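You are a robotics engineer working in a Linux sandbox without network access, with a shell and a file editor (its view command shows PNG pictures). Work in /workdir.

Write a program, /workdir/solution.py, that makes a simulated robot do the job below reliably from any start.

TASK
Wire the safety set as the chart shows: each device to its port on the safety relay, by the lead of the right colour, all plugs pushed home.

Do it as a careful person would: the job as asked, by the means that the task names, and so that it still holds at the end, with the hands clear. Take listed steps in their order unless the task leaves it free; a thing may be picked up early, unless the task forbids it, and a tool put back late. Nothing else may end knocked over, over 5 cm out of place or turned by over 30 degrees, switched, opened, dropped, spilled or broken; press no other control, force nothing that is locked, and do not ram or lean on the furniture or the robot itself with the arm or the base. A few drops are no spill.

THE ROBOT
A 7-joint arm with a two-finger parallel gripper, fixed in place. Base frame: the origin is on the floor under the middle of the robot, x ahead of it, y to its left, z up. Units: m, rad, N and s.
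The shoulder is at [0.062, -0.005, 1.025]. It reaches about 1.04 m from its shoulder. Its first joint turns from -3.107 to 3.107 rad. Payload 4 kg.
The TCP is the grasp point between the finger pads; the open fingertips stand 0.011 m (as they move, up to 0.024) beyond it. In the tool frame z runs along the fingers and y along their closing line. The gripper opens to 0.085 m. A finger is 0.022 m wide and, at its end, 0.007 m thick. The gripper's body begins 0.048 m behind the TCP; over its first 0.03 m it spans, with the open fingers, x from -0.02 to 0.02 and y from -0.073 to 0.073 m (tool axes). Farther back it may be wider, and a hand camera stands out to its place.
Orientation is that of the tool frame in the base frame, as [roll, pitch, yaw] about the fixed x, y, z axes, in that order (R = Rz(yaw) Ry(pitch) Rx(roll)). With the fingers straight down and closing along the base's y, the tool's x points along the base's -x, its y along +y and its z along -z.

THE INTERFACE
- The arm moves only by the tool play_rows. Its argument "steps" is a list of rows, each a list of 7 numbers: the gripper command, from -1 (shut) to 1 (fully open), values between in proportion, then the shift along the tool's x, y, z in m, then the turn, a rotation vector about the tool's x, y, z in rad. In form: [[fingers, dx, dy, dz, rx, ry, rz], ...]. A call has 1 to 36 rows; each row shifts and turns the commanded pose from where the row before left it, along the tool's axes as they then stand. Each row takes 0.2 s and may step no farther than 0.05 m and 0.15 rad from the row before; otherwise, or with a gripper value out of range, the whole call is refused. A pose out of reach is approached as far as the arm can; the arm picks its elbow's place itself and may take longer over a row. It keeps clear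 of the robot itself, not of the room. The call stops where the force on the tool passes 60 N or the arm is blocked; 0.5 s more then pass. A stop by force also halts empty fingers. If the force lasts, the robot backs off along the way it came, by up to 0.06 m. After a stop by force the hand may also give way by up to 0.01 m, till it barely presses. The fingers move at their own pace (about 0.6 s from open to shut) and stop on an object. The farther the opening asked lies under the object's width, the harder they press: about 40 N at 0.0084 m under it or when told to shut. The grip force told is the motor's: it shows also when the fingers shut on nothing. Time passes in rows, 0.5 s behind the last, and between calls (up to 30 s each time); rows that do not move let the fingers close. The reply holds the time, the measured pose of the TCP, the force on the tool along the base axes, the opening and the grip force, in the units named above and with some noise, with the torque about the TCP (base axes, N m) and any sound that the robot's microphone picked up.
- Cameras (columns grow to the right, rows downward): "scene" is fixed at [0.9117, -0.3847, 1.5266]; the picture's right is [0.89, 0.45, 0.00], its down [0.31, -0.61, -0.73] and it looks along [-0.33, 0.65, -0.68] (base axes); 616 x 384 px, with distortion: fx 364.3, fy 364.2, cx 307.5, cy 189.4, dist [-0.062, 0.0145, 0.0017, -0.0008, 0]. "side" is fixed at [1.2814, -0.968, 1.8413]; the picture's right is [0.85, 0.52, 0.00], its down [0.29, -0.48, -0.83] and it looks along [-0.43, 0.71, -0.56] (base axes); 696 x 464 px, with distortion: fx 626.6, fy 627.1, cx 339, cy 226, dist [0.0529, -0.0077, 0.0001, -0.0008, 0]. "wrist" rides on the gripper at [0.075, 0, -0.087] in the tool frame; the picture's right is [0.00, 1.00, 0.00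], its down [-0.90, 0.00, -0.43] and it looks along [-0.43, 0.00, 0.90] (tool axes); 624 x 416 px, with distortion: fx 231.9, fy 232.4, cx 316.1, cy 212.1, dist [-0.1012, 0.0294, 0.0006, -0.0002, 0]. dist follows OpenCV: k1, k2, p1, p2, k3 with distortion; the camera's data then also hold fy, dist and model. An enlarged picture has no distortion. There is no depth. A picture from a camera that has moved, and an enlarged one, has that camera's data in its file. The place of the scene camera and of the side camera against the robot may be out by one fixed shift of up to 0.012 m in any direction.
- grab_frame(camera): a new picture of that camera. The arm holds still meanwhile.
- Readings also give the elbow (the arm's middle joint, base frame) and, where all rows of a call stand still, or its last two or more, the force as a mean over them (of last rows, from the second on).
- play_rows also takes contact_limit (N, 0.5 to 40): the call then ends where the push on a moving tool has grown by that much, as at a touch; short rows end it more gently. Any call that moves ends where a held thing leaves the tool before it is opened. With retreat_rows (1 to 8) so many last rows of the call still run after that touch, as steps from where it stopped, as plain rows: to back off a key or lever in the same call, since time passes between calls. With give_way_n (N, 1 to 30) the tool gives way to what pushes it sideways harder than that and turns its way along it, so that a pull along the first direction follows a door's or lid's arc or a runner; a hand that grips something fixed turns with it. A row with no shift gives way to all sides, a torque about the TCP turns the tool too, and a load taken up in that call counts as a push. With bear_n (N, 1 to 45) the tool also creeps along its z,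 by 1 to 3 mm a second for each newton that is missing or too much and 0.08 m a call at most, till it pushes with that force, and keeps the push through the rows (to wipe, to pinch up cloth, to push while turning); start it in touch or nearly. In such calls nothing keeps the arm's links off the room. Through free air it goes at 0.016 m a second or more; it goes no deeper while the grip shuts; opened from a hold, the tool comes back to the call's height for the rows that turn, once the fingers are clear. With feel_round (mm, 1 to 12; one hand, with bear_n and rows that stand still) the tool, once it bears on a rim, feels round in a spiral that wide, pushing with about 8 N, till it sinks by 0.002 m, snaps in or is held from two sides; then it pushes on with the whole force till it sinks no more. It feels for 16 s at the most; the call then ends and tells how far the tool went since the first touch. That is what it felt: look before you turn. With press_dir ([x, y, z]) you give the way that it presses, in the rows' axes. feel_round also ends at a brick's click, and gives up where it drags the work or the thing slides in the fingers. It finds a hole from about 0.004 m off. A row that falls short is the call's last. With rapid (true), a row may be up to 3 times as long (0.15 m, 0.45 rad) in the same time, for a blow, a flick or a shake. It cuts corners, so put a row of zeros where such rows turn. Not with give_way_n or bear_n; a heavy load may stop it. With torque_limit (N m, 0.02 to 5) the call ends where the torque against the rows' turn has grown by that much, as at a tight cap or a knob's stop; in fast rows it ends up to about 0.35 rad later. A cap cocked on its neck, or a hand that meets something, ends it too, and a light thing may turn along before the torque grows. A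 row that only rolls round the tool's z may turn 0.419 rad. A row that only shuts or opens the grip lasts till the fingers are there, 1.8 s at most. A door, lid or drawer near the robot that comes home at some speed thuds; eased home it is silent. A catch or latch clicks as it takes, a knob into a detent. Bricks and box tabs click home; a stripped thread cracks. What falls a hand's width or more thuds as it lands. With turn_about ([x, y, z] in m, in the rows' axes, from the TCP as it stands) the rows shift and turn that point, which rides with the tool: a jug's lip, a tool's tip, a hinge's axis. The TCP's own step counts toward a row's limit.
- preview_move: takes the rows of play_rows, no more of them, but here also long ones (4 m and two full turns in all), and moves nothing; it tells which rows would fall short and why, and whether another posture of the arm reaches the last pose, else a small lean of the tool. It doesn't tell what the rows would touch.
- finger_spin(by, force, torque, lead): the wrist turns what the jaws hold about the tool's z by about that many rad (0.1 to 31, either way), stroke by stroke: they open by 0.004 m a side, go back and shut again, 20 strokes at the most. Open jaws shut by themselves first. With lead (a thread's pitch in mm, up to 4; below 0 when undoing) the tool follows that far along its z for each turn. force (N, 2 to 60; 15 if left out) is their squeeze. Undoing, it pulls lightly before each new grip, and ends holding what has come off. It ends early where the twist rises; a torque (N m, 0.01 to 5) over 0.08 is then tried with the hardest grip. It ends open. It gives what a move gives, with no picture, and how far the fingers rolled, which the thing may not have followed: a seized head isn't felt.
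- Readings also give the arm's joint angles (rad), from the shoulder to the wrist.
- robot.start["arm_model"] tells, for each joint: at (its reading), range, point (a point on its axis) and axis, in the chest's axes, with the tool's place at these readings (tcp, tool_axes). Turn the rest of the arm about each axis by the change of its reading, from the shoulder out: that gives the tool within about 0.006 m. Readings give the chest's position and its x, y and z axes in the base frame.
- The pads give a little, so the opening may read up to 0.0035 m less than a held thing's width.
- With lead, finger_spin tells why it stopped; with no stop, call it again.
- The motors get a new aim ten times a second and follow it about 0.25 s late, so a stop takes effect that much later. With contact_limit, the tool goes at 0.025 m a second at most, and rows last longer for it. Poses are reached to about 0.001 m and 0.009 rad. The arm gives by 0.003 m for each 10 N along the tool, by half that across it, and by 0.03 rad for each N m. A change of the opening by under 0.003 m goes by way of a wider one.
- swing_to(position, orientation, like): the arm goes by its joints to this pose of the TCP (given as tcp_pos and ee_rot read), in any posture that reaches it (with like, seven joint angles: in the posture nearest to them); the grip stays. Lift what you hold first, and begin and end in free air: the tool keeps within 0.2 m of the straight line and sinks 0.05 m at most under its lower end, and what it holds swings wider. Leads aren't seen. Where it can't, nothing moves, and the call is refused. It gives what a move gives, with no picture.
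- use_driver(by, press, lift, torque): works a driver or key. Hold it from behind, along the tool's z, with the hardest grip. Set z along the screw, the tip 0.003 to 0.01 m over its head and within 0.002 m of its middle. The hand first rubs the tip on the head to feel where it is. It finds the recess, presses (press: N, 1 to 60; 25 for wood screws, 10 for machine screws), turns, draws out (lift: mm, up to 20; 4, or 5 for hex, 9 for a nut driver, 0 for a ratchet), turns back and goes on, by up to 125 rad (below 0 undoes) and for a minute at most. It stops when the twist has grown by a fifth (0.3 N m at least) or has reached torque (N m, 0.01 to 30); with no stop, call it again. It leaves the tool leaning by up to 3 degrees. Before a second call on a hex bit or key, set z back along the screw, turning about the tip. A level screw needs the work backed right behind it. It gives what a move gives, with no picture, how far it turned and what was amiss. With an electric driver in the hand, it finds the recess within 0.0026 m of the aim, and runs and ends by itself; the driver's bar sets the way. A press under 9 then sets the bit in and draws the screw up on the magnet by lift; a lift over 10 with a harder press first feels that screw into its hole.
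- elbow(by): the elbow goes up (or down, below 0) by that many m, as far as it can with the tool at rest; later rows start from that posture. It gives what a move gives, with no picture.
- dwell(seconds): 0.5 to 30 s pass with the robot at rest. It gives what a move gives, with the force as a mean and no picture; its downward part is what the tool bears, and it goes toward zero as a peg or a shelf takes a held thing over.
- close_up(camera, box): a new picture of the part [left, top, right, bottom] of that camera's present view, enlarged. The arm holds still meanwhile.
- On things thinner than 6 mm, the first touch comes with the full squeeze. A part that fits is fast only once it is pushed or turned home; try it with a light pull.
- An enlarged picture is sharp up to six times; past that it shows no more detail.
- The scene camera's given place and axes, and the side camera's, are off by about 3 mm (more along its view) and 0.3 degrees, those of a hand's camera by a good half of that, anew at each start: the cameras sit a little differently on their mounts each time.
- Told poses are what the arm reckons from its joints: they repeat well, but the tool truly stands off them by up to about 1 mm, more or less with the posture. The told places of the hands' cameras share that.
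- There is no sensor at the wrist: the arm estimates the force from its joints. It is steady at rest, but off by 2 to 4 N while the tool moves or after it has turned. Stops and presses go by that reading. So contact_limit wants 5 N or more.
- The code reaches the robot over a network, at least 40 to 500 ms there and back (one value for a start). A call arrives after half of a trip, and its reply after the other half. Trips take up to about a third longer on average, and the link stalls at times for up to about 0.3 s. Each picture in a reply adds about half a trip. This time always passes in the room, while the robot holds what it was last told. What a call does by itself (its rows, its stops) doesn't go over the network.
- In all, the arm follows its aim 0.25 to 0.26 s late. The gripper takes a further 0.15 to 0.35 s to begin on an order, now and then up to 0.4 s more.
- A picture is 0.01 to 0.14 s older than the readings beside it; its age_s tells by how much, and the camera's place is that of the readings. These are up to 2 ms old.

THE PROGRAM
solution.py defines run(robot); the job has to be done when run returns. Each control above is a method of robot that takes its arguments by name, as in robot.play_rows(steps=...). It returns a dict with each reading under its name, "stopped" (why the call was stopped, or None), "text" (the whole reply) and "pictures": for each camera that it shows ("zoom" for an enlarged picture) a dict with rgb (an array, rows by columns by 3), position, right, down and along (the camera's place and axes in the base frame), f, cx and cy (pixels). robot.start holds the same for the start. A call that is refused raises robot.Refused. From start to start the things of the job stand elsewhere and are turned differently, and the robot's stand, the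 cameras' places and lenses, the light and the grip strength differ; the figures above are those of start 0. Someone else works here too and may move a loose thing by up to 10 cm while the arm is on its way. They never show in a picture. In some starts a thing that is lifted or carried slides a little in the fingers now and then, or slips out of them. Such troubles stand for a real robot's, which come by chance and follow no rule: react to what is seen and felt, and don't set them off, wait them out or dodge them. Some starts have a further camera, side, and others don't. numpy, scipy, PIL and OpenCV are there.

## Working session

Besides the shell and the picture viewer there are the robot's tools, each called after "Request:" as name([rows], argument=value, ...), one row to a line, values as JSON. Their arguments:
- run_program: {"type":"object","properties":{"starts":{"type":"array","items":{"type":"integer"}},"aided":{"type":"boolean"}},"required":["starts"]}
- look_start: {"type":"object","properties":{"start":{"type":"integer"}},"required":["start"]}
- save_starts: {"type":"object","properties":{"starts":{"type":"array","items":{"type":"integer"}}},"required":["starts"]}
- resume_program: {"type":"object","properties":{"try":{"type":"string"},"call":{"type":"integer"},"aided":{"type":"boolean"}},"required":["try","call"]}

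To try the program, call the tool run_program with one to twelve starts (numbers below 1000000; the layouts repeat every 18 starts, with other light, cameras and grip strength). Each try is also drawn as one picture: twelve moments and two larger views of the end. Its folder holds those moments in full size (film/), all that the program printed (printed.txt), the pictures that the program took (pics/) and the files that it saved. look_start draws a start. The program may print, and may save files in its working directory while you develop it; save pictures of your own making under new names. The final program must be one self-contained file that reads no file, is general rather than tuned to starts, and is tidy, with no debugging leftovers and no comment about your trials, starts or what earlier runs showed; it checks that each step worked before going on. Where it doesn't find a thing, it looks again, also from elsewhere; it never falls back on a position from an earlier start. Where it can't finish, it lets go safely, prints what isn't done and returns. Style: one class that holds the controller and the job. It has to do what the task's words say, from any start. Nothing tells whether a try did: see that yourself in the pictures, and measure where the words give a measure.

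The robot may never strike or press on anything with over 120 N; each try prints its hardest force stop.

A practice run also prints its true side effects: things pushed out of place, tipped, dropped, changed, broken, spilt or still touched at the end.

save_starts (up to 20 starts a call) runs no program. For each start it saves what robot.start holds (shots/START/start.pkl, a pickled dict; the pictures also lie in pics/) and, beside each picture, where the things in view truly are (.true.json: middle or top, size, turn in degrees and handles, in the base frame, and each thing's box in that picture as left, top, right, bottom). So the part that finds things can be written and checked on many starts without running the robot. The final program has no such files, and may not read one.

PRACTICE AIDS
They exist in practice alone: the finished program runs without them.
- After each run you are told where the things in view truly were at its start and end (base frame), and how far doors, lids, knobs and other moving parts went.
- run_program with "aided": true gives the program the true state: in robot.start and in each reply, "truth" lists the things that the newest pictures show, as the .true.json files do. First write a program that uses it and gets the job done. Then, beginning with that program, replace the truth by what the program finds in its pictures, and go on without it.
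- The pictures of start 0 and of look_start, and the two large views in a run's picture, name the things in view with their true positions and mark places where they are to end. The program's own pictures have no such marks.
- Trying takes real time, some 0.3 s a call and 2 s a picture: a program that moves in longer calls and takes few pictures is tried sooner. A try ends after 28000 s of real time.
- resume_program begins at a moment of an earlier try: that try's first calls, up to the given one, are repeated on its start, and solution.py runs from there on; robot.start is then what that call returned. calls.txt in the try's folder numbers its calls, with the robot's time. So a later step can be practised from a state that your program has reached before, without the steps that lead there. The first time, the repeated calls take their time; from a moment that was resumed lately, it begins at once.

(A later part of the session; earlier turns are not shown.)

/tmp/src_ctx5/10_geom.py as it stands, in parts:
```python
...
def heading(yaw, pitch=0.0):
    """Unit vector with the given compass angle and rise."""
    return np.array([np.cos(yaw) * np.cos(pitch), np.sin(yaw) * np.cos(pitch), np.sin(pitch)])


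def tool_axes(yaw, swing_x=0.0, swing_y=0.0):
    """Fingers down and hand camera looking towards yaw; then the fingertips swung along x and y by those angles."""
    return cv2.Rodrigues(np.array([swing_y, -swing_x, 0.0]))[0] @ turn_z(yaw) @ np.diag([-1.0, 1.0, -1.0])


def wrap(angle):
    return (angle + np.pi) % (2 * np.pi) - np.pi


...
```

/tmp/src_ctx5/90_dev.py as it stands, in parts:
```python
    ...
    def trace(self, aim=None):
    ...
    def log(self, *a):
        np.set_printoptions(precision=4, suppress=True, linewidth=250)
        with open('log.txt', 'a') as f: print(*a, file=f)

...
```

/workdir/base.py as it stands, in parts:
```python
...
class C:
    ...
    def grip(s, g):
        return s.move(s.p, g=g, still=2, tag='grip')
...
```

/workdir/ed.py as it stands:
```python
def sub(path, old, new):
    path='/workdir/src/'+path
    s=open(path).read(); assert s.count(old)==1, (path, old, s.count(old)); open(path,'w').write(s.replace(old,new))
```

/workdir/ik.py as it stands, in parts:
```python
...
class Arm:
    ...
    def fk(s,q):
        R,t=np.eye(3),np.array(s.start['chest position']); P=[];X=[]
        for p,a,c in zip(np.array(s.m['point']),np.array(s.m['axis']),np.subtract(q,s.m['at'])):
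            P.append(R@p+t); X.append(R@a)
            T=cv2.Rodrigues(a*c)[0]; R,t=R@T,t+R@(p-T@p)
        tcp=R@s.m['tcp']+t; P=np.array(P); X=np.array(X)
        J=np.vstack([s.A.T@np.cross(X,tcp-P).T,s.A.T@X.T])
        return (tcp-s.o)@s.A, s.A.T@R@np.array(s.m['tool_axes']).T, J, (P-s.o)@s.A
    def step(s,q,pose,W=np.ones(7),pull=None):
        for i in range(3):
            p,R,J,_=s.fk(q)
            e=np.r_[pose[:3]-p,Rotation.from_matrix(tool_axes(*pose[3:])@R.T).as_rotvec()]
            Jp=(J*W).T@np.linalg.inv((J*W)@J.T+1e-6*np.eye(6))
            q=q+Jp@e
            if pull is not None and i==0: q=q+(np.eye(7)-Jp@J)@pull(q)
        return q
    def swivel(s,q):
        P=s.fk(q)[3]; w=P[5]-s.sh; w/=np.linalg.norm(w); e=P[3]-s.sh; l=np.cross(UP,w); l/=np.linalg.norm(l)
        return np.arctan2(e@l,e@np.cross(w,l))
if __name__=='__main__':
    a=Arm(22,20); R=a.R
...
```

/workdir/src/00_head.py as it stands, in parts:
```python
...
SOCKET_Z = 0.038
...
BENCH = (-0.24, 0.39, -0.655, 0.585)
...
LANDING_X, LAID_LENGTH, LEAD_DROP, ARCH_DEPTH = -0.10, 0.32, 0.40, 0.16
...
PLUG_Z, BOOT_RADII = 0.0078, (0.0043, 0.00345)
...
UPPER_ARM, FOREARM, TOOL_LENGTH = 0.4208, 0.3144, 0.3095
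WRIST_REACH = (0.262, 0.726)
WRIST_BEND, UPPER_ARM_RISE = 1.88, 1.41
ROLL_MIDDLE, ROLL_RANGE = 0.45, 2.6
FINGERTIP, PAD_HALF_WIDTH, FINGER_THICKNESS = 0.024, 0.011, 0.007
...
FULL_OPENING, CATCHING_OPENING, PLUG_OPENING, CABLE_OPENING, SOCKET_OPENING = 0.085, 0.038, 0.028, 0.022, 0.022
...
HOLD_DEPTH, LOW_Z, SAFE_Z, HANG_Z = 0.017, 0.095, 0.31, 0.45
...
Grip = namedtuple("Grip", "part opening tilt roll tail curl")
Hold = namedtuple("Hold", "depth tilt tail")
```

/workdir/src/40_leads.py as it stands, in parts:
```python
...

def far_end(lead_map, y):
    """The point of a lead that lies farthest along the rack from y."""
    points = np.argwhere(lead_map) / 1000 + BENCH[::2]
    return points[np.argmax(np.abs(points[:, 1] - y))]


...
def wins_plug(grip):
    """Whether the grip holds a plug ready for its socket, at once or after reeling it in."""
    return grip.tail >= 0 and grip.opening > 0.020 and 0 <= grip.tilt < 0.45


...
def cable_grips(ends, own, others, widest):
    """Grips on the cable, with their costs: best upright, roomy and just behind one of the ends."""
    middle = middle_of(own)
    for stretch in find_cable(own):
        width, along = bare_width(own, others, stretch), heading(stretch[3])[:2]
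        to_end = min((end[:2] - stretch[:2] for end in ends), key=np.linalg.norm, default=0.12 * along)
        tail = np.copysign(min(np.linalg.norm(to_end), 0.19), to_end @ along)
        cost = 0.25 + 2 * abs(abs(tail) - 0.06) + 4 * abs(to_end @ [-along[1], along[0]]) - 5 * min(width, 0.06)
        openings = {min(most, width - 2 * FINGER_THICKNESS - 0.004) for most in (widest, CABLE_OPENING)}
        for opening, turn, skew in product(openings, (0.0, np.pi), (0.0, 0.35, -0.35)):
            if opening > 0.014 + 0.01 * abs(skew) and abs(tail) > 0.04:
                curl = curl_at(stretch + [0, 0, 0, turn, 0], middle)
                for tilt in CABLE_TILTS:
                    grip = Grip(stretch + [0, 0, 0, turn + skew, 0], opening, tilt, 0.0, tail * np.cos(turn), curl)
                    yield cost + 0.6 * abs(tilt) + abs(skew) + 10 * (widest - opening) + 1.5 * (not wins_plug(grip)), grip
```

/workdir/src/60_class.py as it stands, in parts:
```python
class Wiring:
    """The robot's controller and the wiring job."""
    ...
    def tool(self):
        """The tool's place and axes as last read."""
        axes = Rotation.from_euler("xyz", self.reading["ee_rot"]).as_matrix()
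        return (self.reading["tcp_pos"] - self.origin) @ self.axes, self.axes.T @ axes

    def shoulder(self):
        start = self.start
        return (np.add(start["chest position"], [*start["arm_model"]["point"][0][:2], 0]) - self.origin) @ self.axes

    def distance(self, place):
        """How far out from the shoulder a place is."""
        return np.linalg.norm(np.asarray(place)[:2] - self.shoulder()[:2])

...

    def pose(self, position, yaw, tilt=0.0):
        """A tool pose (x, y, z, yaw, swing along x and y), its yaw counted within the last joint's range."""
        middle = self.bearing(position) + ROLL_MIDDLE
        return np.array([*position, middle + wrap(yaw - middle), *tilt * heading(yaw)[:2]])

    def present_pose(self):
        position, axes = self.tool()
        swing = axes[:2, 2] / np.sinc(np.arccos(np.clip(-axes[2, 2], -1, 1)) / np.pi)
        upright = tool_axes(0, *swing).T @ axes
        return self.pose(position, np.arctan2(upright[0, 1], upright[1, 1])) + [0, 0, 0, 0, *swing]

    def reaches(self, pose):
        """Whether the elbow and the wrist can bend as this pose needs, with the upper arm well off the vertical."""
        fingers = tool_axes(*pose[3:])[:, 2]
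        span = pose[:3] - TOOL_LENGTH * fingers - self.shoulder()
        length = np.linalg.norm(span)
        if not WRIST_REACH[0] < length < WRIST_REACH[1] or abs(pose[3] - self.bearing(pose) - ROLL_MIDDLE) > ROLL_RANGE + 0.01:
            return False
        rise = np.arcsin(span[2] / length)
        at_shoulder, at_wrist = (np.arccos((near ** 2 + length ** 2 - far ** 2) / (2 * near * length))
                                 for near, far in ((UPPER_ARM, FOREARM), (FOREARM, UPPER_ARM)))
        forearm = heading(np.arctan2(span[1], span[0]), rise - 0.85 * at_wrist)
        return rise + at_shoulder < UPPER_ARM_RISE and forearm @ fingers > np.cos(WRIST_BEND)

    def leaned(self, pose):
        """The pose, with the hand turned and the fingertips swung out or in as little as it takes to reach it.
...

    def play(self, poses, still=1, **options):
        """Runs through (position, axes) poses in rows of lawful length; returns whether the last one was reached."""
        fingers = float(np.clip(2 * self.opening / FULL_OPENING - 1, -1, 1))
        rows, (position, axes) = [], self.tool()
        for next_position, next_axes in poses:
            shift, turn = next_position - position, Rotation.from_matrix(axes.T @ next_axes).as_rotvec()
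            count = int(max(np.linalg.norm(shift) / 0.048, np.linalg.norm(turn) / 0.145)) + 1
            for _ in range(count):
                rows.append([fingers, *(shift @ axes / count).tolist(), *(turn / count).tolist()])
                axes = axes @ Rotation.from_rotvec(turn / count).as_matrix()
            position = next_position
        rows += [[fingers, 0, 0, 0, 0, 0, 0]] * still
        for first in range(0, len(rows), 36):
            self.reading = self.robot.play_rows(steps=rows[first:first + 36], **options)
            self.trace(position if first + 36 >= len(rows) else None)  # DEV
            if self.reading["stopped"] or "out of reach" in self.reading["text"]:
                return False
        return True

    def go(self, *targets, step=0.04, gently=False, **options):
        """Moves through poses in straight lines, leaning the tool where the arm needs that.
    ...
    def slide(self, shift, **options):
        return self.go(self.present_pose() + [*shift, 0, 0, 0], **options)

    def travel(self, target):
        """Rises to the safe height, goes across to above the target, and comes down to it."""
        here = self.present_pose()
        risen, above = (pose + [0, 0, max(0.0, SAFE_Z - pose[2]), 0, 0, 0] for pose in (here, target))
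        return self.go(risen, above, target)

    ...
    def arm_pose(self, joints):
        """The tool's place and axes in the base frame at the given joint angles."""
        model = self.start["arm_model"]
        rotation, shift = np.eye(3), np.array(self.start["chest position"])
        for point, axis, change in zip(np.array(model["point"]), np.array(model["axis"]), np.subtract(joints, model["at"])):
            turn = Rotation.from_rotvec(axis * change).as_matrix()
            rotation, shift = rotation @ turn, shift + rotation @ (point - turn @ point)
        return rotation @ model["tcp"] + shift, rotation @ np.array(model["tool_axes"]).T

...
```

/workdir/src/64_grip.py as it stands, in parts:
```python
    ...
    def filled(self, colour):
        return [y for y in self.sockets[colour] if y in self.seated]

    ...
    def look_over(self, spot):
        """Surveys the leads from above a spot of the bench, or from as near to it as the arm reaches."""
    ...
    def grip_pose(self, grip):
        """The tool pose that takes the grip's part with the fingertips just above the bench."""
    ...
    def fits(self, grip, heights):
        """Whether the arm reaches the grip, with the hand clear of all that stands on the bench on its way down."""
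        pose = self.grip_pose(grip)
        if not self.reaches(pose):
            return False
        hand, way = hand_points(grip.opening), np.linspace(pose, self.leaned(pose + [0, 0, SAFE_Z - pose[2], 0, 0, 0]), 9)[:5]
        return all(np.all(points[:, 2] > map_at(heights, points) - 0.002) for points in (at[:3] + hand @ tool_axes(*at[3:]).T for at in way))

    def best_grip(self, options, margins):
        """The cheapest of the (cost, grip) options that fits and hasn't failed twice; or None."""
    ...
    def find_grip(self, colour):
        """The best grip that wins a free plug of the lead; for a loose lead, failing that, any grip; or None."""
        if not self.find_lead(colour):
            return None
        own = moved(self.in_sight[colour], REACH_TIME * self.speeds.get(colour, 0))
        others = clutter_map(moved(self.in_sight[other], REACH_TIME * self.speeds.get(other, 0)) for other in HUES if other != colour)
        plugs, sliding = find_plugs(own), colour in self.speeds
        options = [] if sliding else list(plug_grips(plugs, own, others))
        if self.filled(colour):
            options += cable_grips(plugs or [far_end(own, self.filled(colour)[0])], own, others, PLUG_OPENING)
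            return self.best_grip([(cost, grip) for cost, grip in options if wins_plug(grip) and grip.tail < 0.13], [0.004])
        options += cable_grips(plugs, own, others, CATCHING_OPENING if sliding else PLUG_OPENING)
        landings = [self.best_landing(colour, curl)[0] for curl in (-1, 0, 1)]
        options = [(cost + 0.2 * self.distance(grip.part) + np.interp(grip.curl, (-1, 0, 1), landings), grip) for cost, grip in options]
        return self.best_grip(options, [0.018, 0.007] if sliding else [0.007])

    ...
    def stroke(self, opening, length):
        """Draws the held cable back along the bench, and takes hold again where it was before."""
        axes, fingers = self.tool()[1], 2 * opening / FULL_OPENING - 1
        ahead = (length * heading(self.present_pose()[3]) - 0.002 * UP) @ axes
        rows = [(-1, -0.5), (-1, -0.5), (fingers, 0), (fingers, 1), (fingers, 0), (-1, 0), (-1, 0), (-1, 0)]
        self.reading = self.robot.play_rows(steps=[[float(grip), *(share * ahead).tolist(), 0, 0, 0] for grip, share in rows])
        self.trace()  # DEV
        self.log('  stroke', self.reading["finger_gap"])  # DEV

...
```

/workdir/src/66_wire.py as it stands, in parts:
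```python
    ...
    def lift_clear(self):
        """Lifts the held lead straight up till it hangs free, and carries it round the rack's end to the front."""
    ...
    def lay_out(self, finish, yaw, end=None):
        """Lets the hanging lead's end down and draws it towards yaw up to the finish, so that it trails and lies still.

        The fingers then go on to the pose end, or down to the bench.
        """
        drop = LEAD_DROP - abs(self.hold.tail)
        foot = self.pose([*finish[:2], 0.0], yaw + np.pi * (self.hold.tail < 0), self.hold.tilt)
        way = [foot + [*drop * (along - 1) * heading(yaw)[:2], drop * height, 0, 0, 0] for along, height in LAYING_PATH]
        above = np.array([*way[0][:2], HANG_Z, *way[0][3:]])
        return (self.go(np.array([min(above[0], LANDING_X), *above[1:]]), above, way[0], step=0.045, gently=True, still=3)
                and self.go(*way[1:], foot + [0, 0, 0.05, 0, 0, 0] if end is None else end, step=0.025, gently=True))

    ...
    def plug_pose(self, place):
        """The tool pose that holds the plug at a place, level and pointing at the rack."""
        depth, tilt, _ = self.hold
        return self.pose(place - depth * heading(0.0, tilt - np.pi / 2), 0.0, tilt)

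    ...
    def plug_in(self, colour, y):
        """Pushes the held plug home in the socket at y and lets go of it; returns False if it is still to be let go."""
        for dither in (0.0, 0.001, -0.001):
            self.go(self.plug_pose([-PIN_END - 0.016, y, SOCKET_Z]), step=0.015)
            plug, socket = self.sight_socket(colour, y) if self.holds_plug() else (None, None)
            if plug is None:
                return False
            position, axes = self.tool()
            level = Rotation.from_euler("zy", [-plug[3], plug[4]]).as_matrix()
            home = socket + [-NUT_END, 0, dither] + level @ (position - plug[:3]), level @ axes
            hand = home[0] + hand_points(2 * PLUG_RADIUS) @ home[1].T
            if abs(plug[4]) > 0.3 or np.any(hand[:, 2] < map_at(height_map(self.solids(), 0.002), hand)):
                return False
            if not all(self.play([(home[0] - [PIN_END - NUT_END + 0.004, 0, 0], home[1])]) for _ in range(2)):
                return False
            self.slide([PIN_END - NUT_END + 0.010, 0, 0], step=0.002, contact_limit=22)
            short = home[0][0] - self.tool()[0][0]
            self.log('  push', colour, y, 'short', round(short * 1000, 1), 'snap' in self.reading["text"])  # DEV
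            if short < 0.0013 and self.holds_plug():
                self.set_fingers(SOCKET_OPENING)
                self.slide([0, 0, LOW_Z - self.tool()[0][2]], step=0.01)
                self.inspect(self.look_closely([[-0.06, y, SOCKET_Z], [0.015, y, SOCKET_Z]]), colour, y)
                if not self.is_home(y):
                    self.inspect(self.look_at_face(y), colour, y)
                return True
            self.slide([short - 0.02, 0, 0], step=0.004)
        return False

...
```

View /workdir/pics/m.png

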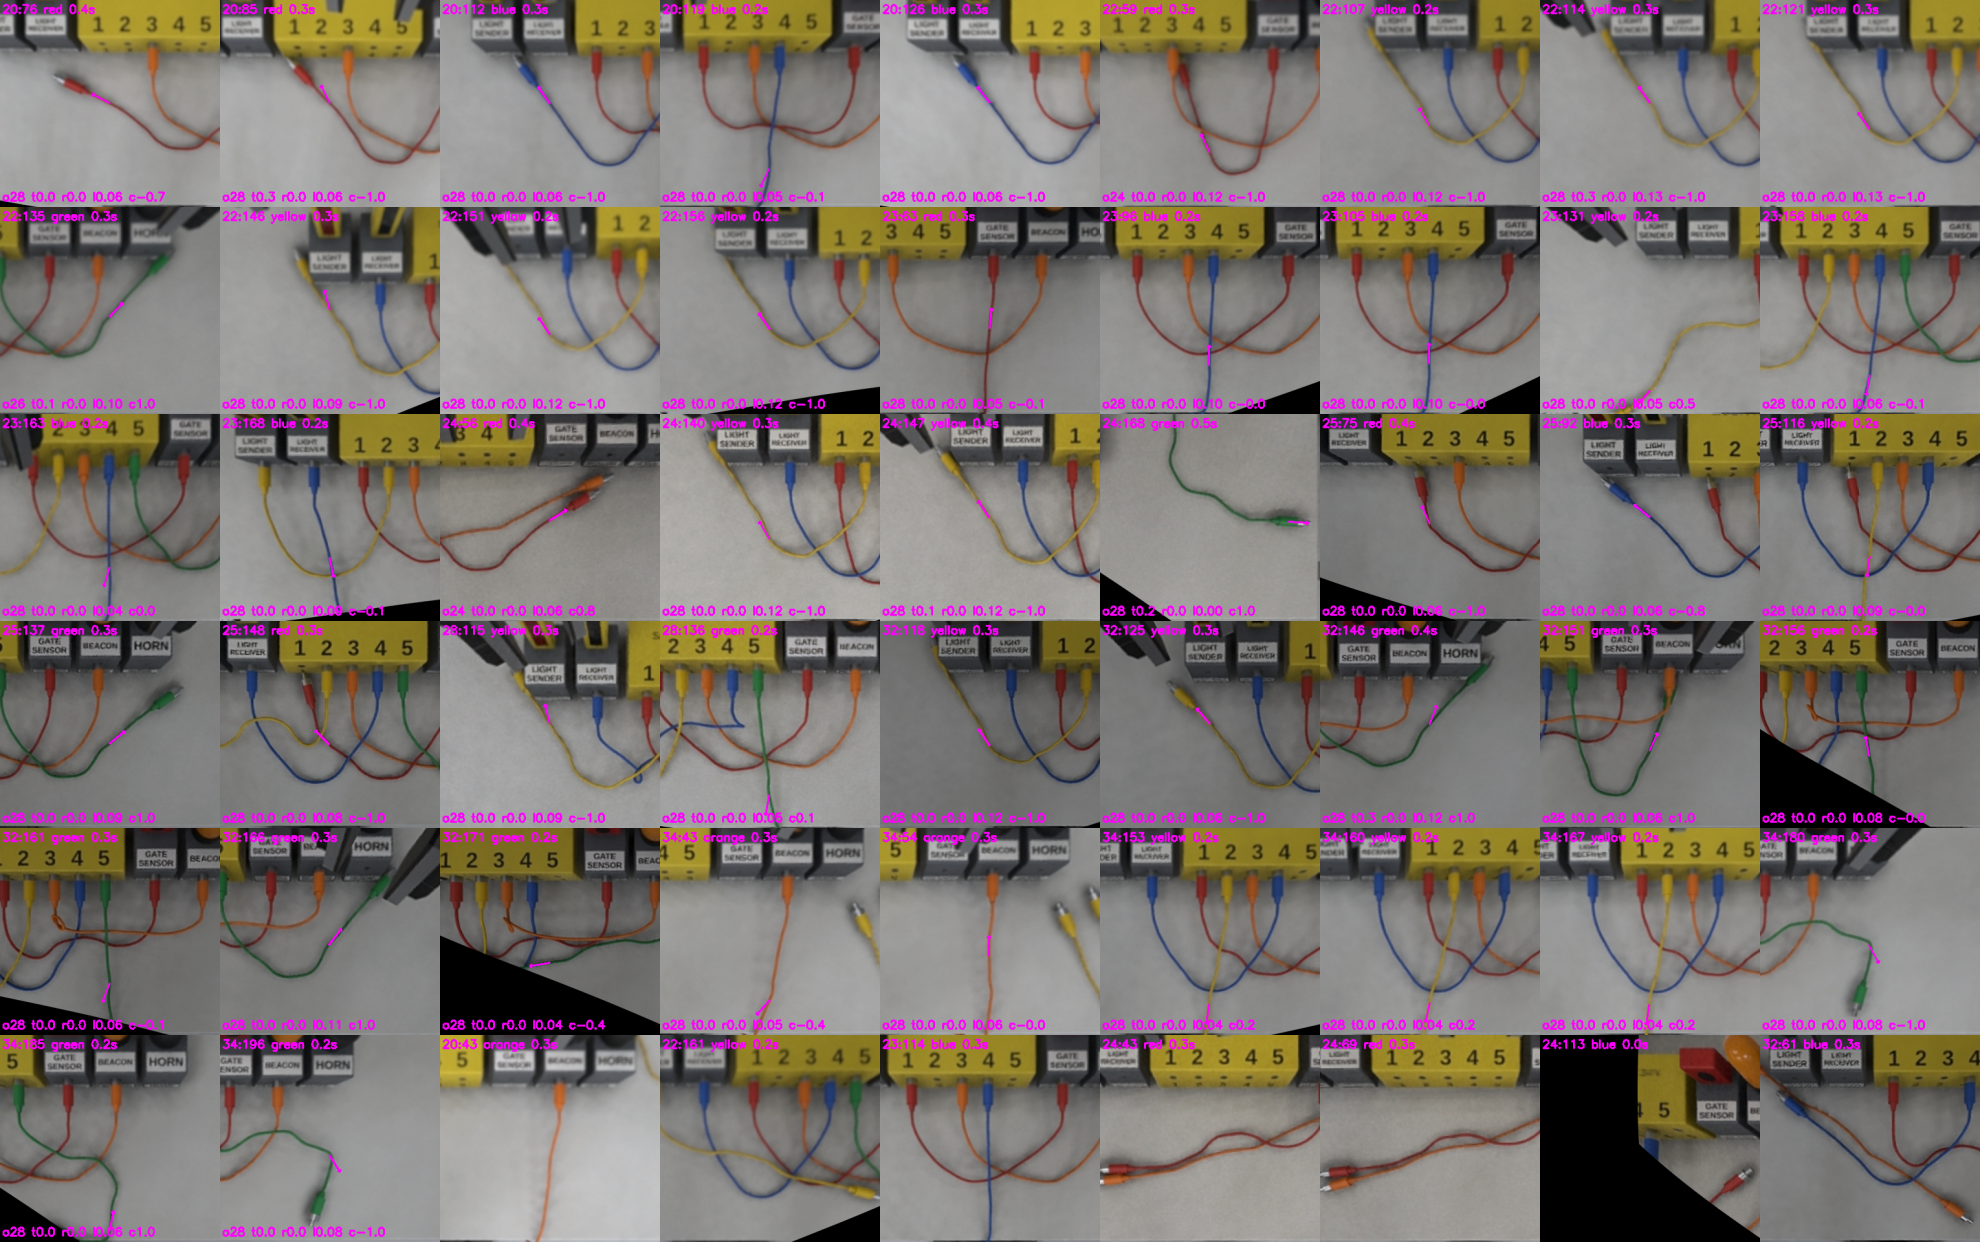

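```bash
cd /workdir && python3 - <<'E'
from ed import sub
sub('40_leads.py','''def far_end(lead_map, y):
    """The point of a lead that lies farthest along the rack from y."""
    points = np.argwhere(lead_map) / 1000 + BENCH[::2]
    return points[np.argmax(np.abs(points[:, 1] - y))]
''','''def free_ends(lead_map, y):
    """Where a lead from the socket at y ends, if it lies along the rack: its plug may be hidden."""
    end = max(np.argwhere(lead_map) / 1000 + BENCH[::2], key=lambda point: abs(point[1] - y))
    return [end] if abs(end[1] - y) > 0.1 and end[0] > LANDING_X else []
''')
sub('64_grip.py','''            options += cable_grips(plugs or [far_end(own, self.filled(colour)[0])], own, others, PLUG_OPENING)
            return self.best_grip([(cost, grip) for cost, grip in options if wins_plug(grip) and grip.tail < 0.13], [0.004])
''','''            options += cable_grips(plugs or free_ends(own, self.filled(colour)[0]), own, others, PLUG_OPENING)
            return self.best_grip([(cost, grip) for cost, grip in options if wins_plug(grip) and grip.tail < 0.15], [0.004])
''')
sub('40_leads.py','default=0.12 * along)','default=0.19 * along)')
E
./build.sh; cat > t20.py <<'E'
# posture test: job-like motions on the IK model
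from ik import *
from multiprocessing import Pool
class Fake:
    def __init__(s,a,q): s.a=a; s.q=q; s.Q=[]; s.bad=[]; s.tag=''; s.lim=np.array(a.m['range']); s.elbows=0
    def read(s,text=''):
        p,R,_,P=s.a.fk(s.q)
        return {'tcp_pos':s.a.o+s.a.A@p,'ee_rot':Rotation.from_matrix(s.a.A@R).as_euler('xyz'),'stopped':None,'text':text,'t':0,'finger_gap':0.0147,'joint angles':s.q,'elbow':s.a.o+s.a.A@P[3],'force':[0,0,0]}
    def to(s,p,R):
        for i in range(3):
            p0,R0,J,_=s.a.fk(s.q); e=np.r_[p-p0,Rotation.from_matrix(R@R0.T).as_rotvec()]
            W=np.ones(7)
            for k in range(3):
                d=(J*W).T@np.linalg.solve((J*W)@J.T+1e-5*np.eye(6),e); over=(s.q+d<s.lim[:,0])|(s.q+d>s.lim[:,1])
                if not (over&(W>0.5)).any(): break
                W[over]=1e-6
            s.q=np.clip(s.q+d,*s.lim.T)
        p0,R0,_,_=s.a.fk(s.q); s.Q.append([*s.q,s.a.swivel(s.q)])
        return np.linalg.norm(p-p0)<0.003 and Rotation.from_matrix(R@R0.T).magnitude()<0.02
    def play_rows(s,steps,**o):
        p,R,_,_=s.a.fk(s.q)
        for r in steps:
            p=p+R@r[1:4]; R=R@cv2.Rodrigues(np.array(r[4:],float))[0]
            if not s.to(p,R): s.bad.append((s.tag,p.round(2),s.q.round(1))); return s.read('out of reach')
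        return s.read()
    def elbow(s,by):
        s.elbows+=1; p,R,_,P=s.a.fk(s.q); z=P[3][2]+by
        for i in range(60):
            _,_,J,P=s.a.fk(s.q); n=np.linalg.svd(J)[2][-1]; d=(s.a.fk(s.q+1e-3*n)[3][3][2]-P[3][2])/1e-3
            if abs(z-P[3][2])<.002: break
            s.q=np.clip(s.q+n*np.clip((z-P[3][2])/d,-.06,.06),*s.lim.T); s.to(p,R)
        return s.read()
def job(arg):
    shx,shy,seed=arg; rng=np.random.default_rng(seed)
    a=Arm(22,20); a.o=a.o-a.A@[shx-a.sh[0],shy-a.sh[1],0]
    w=Wiring.__new__(Wiring); w.start=a.start; w.origin=a.o; w.axes=a.A; a.sh=w.shoulder()
    f=w.robot=Fake(a,a.R[a.R[:,0]>82][0,7:]); w.reading=f.read(); w.trace=lambda *a:0; w.log=lambda *a:0; w.survey=lambda s:{}; w.opening=0.0
    S=[(.036,.212),(-.036,.142),(.072,-.142),(0.,-.21),(-.072,-.278)]
    def spot(): return np.array([rng.uniform(-.15,.2),rng.choice([-1,1])*rng.uniform(.3,.5)]) if rng.random()<.75 else np.array([rng.uniform(-.2,-.06),rng.uniform(-.3,.3)])
    def take(sp,yaw):
        for i in range(50):
            g=Grip(np.array([*sp,PLUG_Z,yaw(),0]),.028,rng.choice([0,0,.2,.4]),0,0,0)
            if w.reaches(w.grip_pose(g)): break
        else: return False
        f.tag='pick'; w.travel(w.grip_pose(g)); w.hold=Hold(.017,g.tilt,0); return True
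    def put(y):
        f.tag='plug'; p=w.plug_pose([-.02,y,SOCKET_Z]); w.go(p); w.play([(p[:3],tool_axes(*p[3:]))]); w.slide([0,0,.04])
    for i in range(12):
        f.tag='look'
        for k in range(3): sp=spot(); w.look_over(sp)
        if not take(sp,lambda:rng.uniform(-np.pi,np.pi)): continue
        y,y2=S[rng.integers(5)][::rng.choice([-1,1])]; side=np.sign(y2-y)
        f.tag='lift'; w.lift_clear(); f.tag='lay'; w.lay_out([rng.choice([-.1,-.1,-.14]),y],-side*np.pi/2,w.plug_pose([-.06,y,.078])); put(y)
        f.tag='look'; w.look_over(spot()); w.look_over(np.array([-.08,y+side*.11]))
        if take([rng.uniform(-.18,-.05),y+side*rng.uniform(.15,.32)],lambda:side*rng.uniform(.3,2.5)):
            x,yy,_,*turn=w.present_pose(); f.tag='second'
            w.go(*[np.array([at,yy,LOW_Z,*turn]) for at in (x,min(x,-.06))],w.plug_pose([-.06,y2,.078])); put(y2)
    Q=np.array(f.Q)
    return f'{shx} {shy} min {Q.min(0).round(1)} max {Q.max(0).round(1)} elbows {f.elbows} bad {len(f.bad)} '+str(f.bad[:1]).replace('array','')
if __name__=='__main__':
    for r in Pool(4).map(job,[(x,y,i) for i,(x,y) in enumerate((x,y) for x in (-.38,-.41,-.44,-.5,-.56,-.62) for y in (-.12,.06))]): print(r)
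E
nproc; time python3 t20.py
```

```text
2
-0.38 -0.12 min [-1.7  0.2 -1.8  0.3 -3.1 -2.  -3.1 -1.3] max [ 1.9  1.7  2.8  2.5 -0.   2.   2.3  2.7] elbows 0 bad 13 [('pick', ([-0.14, -0.45,  0.31]), ([-0.2,  1.1,  2.2,  1.7, -1. ,  2. , -3. ]))]
-0.38 0.06 min [-1.8  0.2 -2.3  0.3 -3.1 -2.  -2.8 -2. ] max [ 0.6  1.8  0.5  2.5 -1.2  0.3  2.5  0.2] elbows 0 bad 3 [('plug', ([-0.03,  0.07,  0.05]), ([ 0.2,  0.5,  0.2,  2.5, -2.9,  0.2, -0.3]))]
-0.41 -0.12 min [-3.1 -1.7 -2.7  0.3 -2.9 -2.  -3.1 -1.5] max [ 0.8  1.5  0.6  2.5 -0.1  2.   2.3  2. ] elbows 0 bad 29 [('second', ([-0.11, -0.23,  0.06]), ([-1.9, -0.3, -1.9,  2.4, -2.2, -0.3, -1.8]))]
-0.41 0.06 min [-1.8  0.2 -1.9  0.3 -3.1 -2.  -2.6 -1.4] max [ 0.6  1.4  0.4  2.5 -1.7  0.3  2.5  0.2] elbows 0 bad 1 [('look', ([-0.03, -0.04,  0.13]), ([-1.1,  0.6, -1.2,  2.3, -1.9, -0.6, -0.9]))]
-0.44 -0.12 min [-1.6  0.2 -1.6  0.3 -3.1 -1.9 -2.8 -1.1] max [ 0.8  1.4  0.4  2.4 -1.2  0.1  2.8  0.1] elbows 0 bad 0 []
-0.44 0.06 min [-1.7  0.2 -1.9  0.3 -3.1 -2.  -2.5 -1.5] max [ 0.8  1.5  0.4  2.4 -1.5  0.2  2.7  0.2] elbows 0 bad 1 [('second', ([-0.09, -0.28,  0.06]), ([-1.3,  0.7, -0.6,  2.1, -1.7, -0.3, -1.2]))]
-0.5 -0.12 min [-1.4  0.2 -2.1  0.3 -3.1 -2.  -2.7 -1.7] max [ 0.9  1.5  0.3  2.2 -1.8 -0.   2.6  0.1] elbows 0 bad 0 []
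-0.5 0.06 min [-1.5  0.2 -2.1  0.3 -3.  -2.  -2.5 -1.8] max [ 0.6  1.5 -0.1  2.2 -1.5  0.   2.2 -0.1] elbows 0 bad 0 []
-0.56 -0.12 min [-1.3  0.2 -1.7  0.3 -3.1 -1.9 -2.4 -1.2] max [ 1.   1.5  0.2  2.1 -1.9  0.   2.2  0.1] elbows 0 bad 0 []
-0.56 0.06 min [-1.4  0.2 -1.9  0.3 -2.8 -2.  -2.6 -1.6] max [ 0.6  1.5  0.3  2.1 -1.5 -0.   2.2  0.2] elbows 0 bad 0 []
-0.62 -0.12 min [-1.1  0.3 -1.7  0.3 -2.9 -2.  -2.4 -1.5] max [ 0.9  1.4 -0.1  2.  -1.8 -0.4  2.4 -0.1] elbows 0 bad 0 []
-0.62 0.06 min [-1.3  0.4 -2.2  0.3 -2.6 -2.  -2.4 -2. ] max [ 0.7  1.8 -0.4  1.9 -1.4 -0.4  2.2 -0.3] elbows 0 bad 0 []
real	0m41.208s
user	1m21.138s
sys	0m0.177s
```

```bash
cd /workdir && python3 - <<'E'
from ed import sub
sub('60_class.py','''    def travel(self, target):
        """Rises to the safe height, goes across to above the target, and comes down to it."""
''','''    def set_elbow(self):
        """Brings the elbow back to its place, up and to one side of the arm's line, once it has drifted."""
        position, axes = self.tool()
        line = position - TOOL_LENGTH * axes[:, 2] - self.shoulder()
        line /= np.linalg.norm(line)
        elbow = (self.reading["elbow"] - self.origin) @ self.axes - self.shoulder()
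        elbow -= (elbow @ line) * line
        highest = np.linalg.norm(elbow) * np.linalg.norm(line[:2])
        if abs(np.arccos(np.clip(elbow[2] / highest, -1, 1)) - ELBOW_SWING) > 0.3:
            self.reading = self.robot.elbow(by=float(highest * np.cos(ELBOW_SWING) - elbow[2]))
            self.trace()  # DEV
            self.log('  elbow', round(np.arccos(np.clip(elbow[2] / highest, -1, 1)), 2))  # DEV

    def travel(self, target):
        """Rises to the safe height, goes across to above the target, and comes down to it."""
        self.set_elbow()
''')
sub('00_head.py','WRIST_BEND, UPPER_ARM_RISE = 1.88, 1.41','WRIST_BEND, UPPER_ARM_RISE, ELBOW_SWING = 1.88, 1.41, 0.75')
sub('66_wire.py','''        drop = LEAD_DROP - abs(self.hold.tail)
''','''        self.set_elbow()
        drop = LEAD_DROP - abs(self.hold.tail)
''')
sub('66_wire.py','''        for dither in (0.0, 0.001, -0.001):
''','''        self.set_elbow()
        for dither in (0.0, 0.001, -0.001):
''')
E
./build.sh; sed -i "s/f.tag='plug'; p=/f.tag='plug'; w.set_elbow(); p=/" t20.py; python3 t20.py
```

```text
-0.38 -0.12 min [-1.7  0.2 -2.1  0.3 -3.1 -2.  -3.1 -1.7] max [1.4 1.5 0.6 2.5 0.6 0.  2.6 0.3] elbows 42 bad 0 []
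-0.38 0.06 min [-1.9  0.2 -2.3  0.3 -3.  -2.  -3.  -2.1] max [ 0.6  1.9 -0.1  2.5 -1.2 -0.1  2.4 -0. ] elbows 22 bad 0 []
-0.41 -0.12 min [-1.8  0.2 -2.   0.4 -3.1 -2.  -3.1 -1.6] max [ 1.8  1.5  2.3  2.5 -0.2  2.   2.6  1.8] elbows 30 bad 12 [('pick', ([ 0.17, -0.48,  0.31]), ([-0.2,  1.1,  1.6,  0.7, -1.3,  1.8, -3. ]))]
-0.41 0.06 min [-1.8  0.2 -2.   0.3 -3.1 -2.  -2.7 -1.6] max [ 0.6  1.5 -0.2  2.5 -1.3  0.2  2.6 -0.1] elbows 28 bad 0 []
-0.44 -0.12 min [-1.5  0.2 -2.3  0.3 -3.1 -2.  -2.9 -1.9] max [ 0.9  1.4 -0.2  2.4 -1.4 -0.4  2.8 -0.1] elbows 31 bad 0 []
-0.44 0.06 min [-1.5  0.2 -1.3  0.3 -3.1 -1.8 -3.1 -1.2] max [ 1.6  1.5  2.3  2.4 -0.1  2.   2.1  1.8] elbows 35 bad 11 [('pick', ([-0.12, -0.07,  0.31]), ([ 0.5,  1.1,  2.3,  1.8, -0.8,  1.9, -3. ]))]
-0.5 -0.12 min [-1.4  0.2 -2.2  0.3 -3.1 -2.  -2.8 -1.8] max [ 1.1  1.5  0.4  2.2 -1.5 -0.2  2.8  0.2] elbows 22 bad 0 []
-0.5 0.06 min [-1.5  0.2 -1.8  0.3 -3.1 -2.  -2.5 -1.5] max [ 0.6  1.4 -0.1  2.2 -1.5 -0.1  2.2 -0.1] elbows 17 bad 0 []
-0.56 -0.12 min [-1.3  0.3 -2.   0.3 -3.1 -2.  -2.5 -1.7] max [ 1.   1.5  0.3  2.1 -1.4 -0.2  2.1  0.1] elbows 21 bad 0 []
-0.56 0.06 min [-1.3  0.2 -1.7  0.3 -3.  -2.  -2.4 -1.5] max [ 0.7  1.4 -0.2  2.1 -1.5 -0.3  2.3 -0.1] elbows 16 bad 0 []
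-0.62 -0.12 min [-1.1  0.3 -1.6  0.3 -3.  -1.9 -2.4 -1.3] max [ 0.9  1.4 -0.3  2.  -1.6 -0.4  2.4 -0.2] elbows 9 bad 0 []
-0.62 0.06 min [-1.3  0.3 -1.7  0.3 -2.8 -2.  -2.3 -1.5] max [ 0.7  1.4 -0.2  1.9 -1.7 -0.3  2.2 -0.2] elbows 8 bad 0 []
```

```bash
cd /workdir && cat > t21.py <<'E'
from t20 import *
a=Arm(22,20)
w=Wiring.__new__(Wiring); w.start=a.start; w.origin=a.o.copy(); w.axes=a.A; sh=w.shoulder()
def at_swivel(pose,sw):
    q=a.step(a.R[40,7:],a.R[40,1:7])
    for p in np.linspace(a.R[40,1:7],pose,30):
        p=w.leaned(p); q=a.step(q,p)
        for i in range(6):
            J=a.fk(q)[2]; n=np.linalg.svd(J)[2][-1]; d=(a.swivel(q+1e-3*n)-a.swivel(q))/1e-3
            q=a.step(q+n*np.clip((sw-a.swivel(q))/d,-.1,.1),p)
    return q
print('d    ',np.arange(0.24,0.8,0.08))
for z,tilt in ((0.03,0),(0.03,0.4),(0.31,0),(0.45,0)):
  for sw in (-.45,-.75,-1.05):
    print(z,tilt,sw,np.array([-at_swivel(w.pose([sh[0]+d,sh[1],z],0.0,tilt),sw)[6] for d in np.arange(0.24,0.8,0.08)]).round(2))
E
python3 t21.py
```

```text
d     [0.24 0.32 0.4  0.48 0.56 0.64 0.72 0.8 ]
0.03 0 -0.45 [1.14 0.97 0.72 0.54 0.39 0.25 0.08 0.08]
0.03 0 -0.75 [1.35 1.2  0.97 0.78 0.59 0.4  0.13 0.15]
0.03 0 -1.05 [1.47 1.32 1.11 0.92 0.73 0.51 0.18 0.19]
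0.03 0.4 -0.45 [1.14 1.73 2.12 1.71 1.25 0.83 0.5  0.24]
0.03 0.4 -0.75 [1.35 1.67 1.88 1.58 1.29 0.99 0.69 0.37]
0.03 0.4 -1.05 [1.47 1.64 1.74 1.5  1.27 1.03 0.77 0.45]
0.31 0 -0.45 [0.37 0.35 0.35 0.29 0.21 0.08 0.07 0.08]
0.31 0 -0.75 [0.62 0.59 0.57 0.48 0.36 0.14 0.12 0.14]
0.31 0 -1.05 [0.87 0.81 0.76 0.64 0.48 0.19 0.17 0.18]
0.45 0 -0.45 [0.27 0.27 0.26 0.21 0.14 0.08 0.06 0.08]
0.45 0 -0.75 [0.45 0.45 0.44 0.35 0.24 0.14 0.11 0.13]
0.45 0 -1.05 [0.62 0.62 0.61 0.48 0.33 0.19 0.15 0.18]
```

```bash
cd /workdir && grep -n "ROLL_\|self.reaches" src/*.py && python3 - <<'E'
from ed import sub
s=open('src/60_class.py').read()
a=s.index('    def pose(self'); b=s.index('    def present_pose(')
s=s[:a]+'''    def middle_yaw(self, position):
        """The hand's yaw at which the last joint is about mid-range."""
        return self.bearing(position) + 0.1 + (0.8 - self.distance(position)) * (2.4 - 3.6 * position[2])

    def pose(self, position, yaw, tilt=0.0):
        """A tool pose (x, y, z, yaw, swing along x and y), its yaw counted within the last joint's range."""
        middle = self.middle_yaw(position)
        return np.array([*position, middle + wrap(yaw - middle), *tilt * heading(yaw)[:2]])

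'''+s[b:]
a=s.index('    def reaches('); b=s.index('    def play(')
s=s[:a]+'''    def reaches(self, pose, roll=ROLL_RANGE + 0.15):
        """Whether the arm can take a pose with the elbow in its place and the upper arm well off the vertical."""
        axes = tool_axes(*pose[3:])
        span = pose[:3] - TOOL_LENGTH * axes[:, 2] - self.shoulder()
        length, bearing = np.linalg.norm(span), np.arctan2(span[1], span[0])
        if not WRIST_REACH[0] < length < WRIST_REACH[1]:
            return False
        rise = np.arcsin(span[2] / length)
        corner = np.arccos((UPPER_ARM ** 2 + length ** 2 - FOREARM ** 2) / (2 * UPPER_ARM * length))
        aside = np.cos(ELBOW_SWING) * heading(bearing, rise + np.pi / 2) + np.sin(ELBOW_SWING) * heading(bearing - np.pi / 2)
        x, y, z = (span - UPPER_ARM * (np.cos(corner) * span / length + np.sin(corner) * aside)) @ axes / FOREARM
        return rise + corner < UPPER_ARM_RISE and z > np.cos(WRIST_BEND) and abs(np.arctan2(y, -x)) <= roll

    def leaned(self, pose):
        """The pose, with the hand turned and the fingertips swung out or in as little as it takes to reach it.

        A high pose is also kept far enough out for that.
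        """
        outwards, pose = heading(self.bearing(pose)), pose.copy()
        pose[:3] += max(0.0, np.interp(pose[2], (0.25, 0.31, 0.35, 0.45), (0.15, 0.25, 0.31, 0.39)) - self.distance(pose)) * outwards
        pose[3] = np.clip(pose[3], *self.middle_yaw(pose) + np.array([-ROLL_RANGE, ROLL_RANGE]))
        options = (pose + [0, 0, 0, 0, *side * lean * outwards[:2]] for lean in np.arange(0, 1.2, 0.02) for side in (1, -1))
        return next((option for option in options if self.reaches(option, np.pi)), pose)

'''+s[b:]
open('src/60_class.py','w').write(s)
sub('00_head.py','1.88, 1.41, 0.75','1.93, 1.41, 0.75')
sub('00_head.py','ROLL_MIDDLE, ROLL_RANGE = 0.45, 2.6','ROLL_RANGE = 2.6')
sub('60_class.py','''        self.set_elbow()
        here = self.present_pose()
        risen, above = (pose + [0, 0, max(0.0, SAFE_Z - pose[2]), 0, 0, 0] for pose in (here, target))
        return self.go(risen, above, target)
''','''        risen, above = (pose + [0, 0, max(0.0, SAFE_Z - pose[2]), 0, 0, 0] for pose in (self.present_pose(), target))
        arrived = self.go(risen, above)
        self.set_elbow()
        return arrived and (target[2] >= SAFE_Z or self.go(target))
''')
sub('64_grip.py','''        if not self.reaches(pose):
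            return False
''','''        if not self.reaches(pose) or abs(pose[3] - self.middle_yaw(pose)) > ROLL_RANGE:
            return False
''')
E
./build.sh; python3 t18.py; sed -i 's/if w.reaches(w.grip_pose(g)): break/p=w.grip_pose(g)\n            if w.reaches(p) and abs(p[3]-w.middle_yaw(p))<ROLL_RANGE: break/; s/range(12)/range(20)/' t20.py; python3 t20.py
```

```text
src/00_head.py:49:ROLL_MIDDLE, ROLL_RANGE = 0.45, 2.6
src/60_class.py:80:        middle = self.bearing(position) + ROLL_MIDDLE
src/60_class.py:94:        if not WRIST_REACH[0] < length < WRIST_REACH[1] or abs(pose[3] - self.bearing(pose) - ROLL_MIDDLE) > ROLL_RANGE + 0.01:
src/60_class.py:109:        pose[3] = np.clip(pose[3], bearing + ROLL_MIDDLE - ROLL_RANGE, bearing + ROLL_MIDDLE + ROLL_RANGE)
src/60_class.py:112:        return next(filter(self.reaches, options), pose)
src/62_find.py:63:        spot = min(filter(self.reaches, spots), key=lambda spot: max(map_at(nearness, spot), 0.2))
src/64_grip.py:32:            if self.distance(pose) < 0.5 or self.reaches(pose):
src/64_grip.py:92:        if not self.reaches(pose):
src/66_wire.py:46:                    if self.reaches(end) and not map_at(heights, strip).any() and BENCH[2] + 0.08 < strip[0, 1] < BENCH[3] - 0.08:
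0.025  -0.34 -0.26 -0.20 -0.14 -0.06  0.00  0.00  0.00  0.00  0.00  0.00  0.00  0.00  0.00  0.00  0.00
0.055  -0.32 -0.24 -0.18 -0.10 -0.04  0.00  0.00  0.00  0.00  0.00  0.00  0.00  0.00  0.00  0.00  0.00
0.100  -0.26 -0.18 -0.12 -0.04  0.00  0.00  0.00  0.00  0.00  0.00  0.00  0.00  0.00  0.00  0.00  0.00
0.200  -0.46 -0.40 -0.36 -0.30 -0.24 -0.18 -0.12 -0.06  0.00  0.00  0.00  0.00  0.00  0.00  0.00  0.00
0.250  -0.56 -0.50 -0.46 -0.40 -0.34 -0.28 -0.22 -0.16 -0.10 -0.04  0.00  0.00  0.00  0.00  0.00  0.00
0.310  -0.38 -0.38 -0.38 -0.38 -0.38 -0.36 -0.30 -0.24 -0.18 -0.12 -0.04  0.00  0.00  0.00  0.00  0.00
0.350  -0.24 -0.24 -0.24 -0.24 -0.24 -0.24 -0.24 -0.24 -0.20 -0.14 -0.08  0.00  0.00  0.00  0.00  0.00
0.390  -0.14 -0.14 -0.14 -0.14 -0.14 -0.14 -0.14 -0.14 -0.14 -0.14 -0.08 -0.02  0.00  0.00  0.00  0.00
0.420  -0.06 -0.06 -0.06 -0.06 -0.06 -0.06 -0.06 -0.06 -0.06 -0.06 -0.06 -0.02  0.00  0.00  0.00  0.00
0.450   0.00  0.00  0.00  0.00  0.00  0.00  0.00  0.00  0.00  0.00  0.00  0.00  0.00  0.00  0.00  0.02
       0.16  0.18  0.20  0.22  0.24  0.26  0.28  0.30  0.32  0.34  0.36  0.38  0.40  0.42  0.44  0.46
-0.38 -0.12 min [-1.7  0.1 -2.2  0.3 -3.1 -2.  -3.1 -1.7] max [ 2.   1.4  2.2  2.5 -0.1  2.   2.8  1.8] elbows 72 bad 10 [('pick', ([-0.09,  0.45,  0.31]), ([ 1.5,  1.1,  1.7,  0.8, -1.3,  1.9, -3. ]))]
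-0.38 0.06 min [-1.9  0.1 -2.3  0.3 -3.1 -2.  -2.6 -2. ] max [ 0.8  1.3  0.4  2.5 -1.2  0.3  2.8  0.1] elbows 52 bad 0 []
-0.41 -0.12 min [-1.8  0.2 -2.   0.3 -3.1 -2.  -3.1 -1.6] max [ 2.   1.5  2.2  2.5 -0.1  2.   2.7  2.1] elbows 80 bad 17 [('second', ([-0.07, -0.04,  0.09]), ([ 1.1,  0.4,  1. ,  2.5, -2. ,  0.2, -1.4]))]
-0.41 0.06 min [-1.8  0.1 -2.2  0.3 -3.1 -2.  -2.6 -1.8] max [ 0.6  1.4  0.3  2.5 -1.2  0.2  2.6  0.1] elbows 49 bad 0 []
-0.44 -0.12 min [-1.5 -1.1 -2.1  0.3 -3.1 -2.  -3.1 -1.6] max [3.1 1.5 3.1 2.4 1.2 2.  2.8 1.5] elbows 95 bad 71 [('lay', ([-0.14,  0.13,  0.45]), ([ 0.8,  0.4, -0.1,  1.1, -2.9, -1.9, -2.2]))]
-0.44 0.06 min [-1.4  0.2 -1.3  0.3 -3.1 -1.9 -3.1 -1.2] max [ 1.8  1.6  2.4  2.5 -0.1  2.   2.1  2.1] elbows 90 bad 21 [('lay', ([-0.09,  0.31,  0.45]), ([ 1.4,  0.7,  1.8,  1.1, -0.7,  2. , -3. ]))]
-0.5 -0.12 min [-1.5  0.2 -1.9  0.3 -3.1 -2.  -3.1 -1.5] max [1.6 1.4 2.2 2.5 0.6 2.  2.7 1.9] elbows 74 bad 20 [('second', ([-0.14,  0.03,  0.1 ]), ([ 0.1,  0.4, -0.1,  2.3, -1.2,  0.2, -1.4]))]
-0.5 0.06 min [-1.5  0.2 -1.9  0.3 -3.  -2.  -3.1 -1.6] max [1.4 1.4 2.2 2.3 0.3 2.  2.6 1.7] elbows 61 bad 11 [('pick', ([ 0.08, -0.3 ,  0.31]), ([-0.2,  1.1,  1.7,  0.6, -1.4,  1.8, -3. ]))]
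-0.56 -0.12 min [-1.3  0.3 -1.8  0.3 -3.1 -2.  -2.7 -1.5] max [ 0.9  1.4  0.2  2.1 -1.5 -0.1  2.   0.1] elbows 51 bad 0 []
-0.56 0.06 min [-1.4  0.2 -1.9  0.3 -3.  -2.  -2.6 -1.7] max [ 0.7  1.4 -0.1  2.1 -1.5 -0.2  2.4 -0.1] elbows 37 bad 0 []
-0.62 -0.12 min [-1.1  0.3 -1.6  0.3 -3.  -2.  -2.7 -1.4] max [ 0.9  1.4 -0.2  2.  -1.6 -0.4  2.5 -0.2] elbows 28 bad 0 []
-0.62 0.06 min [-1.3  0.3 -1.7  0.3 -3.1 -2.  -2.7 -1.5] max [ 0.7  1.4  0.2  1.9 -1.6 -0.3  2.2  0.1] elbows 28 bad 0 []
```

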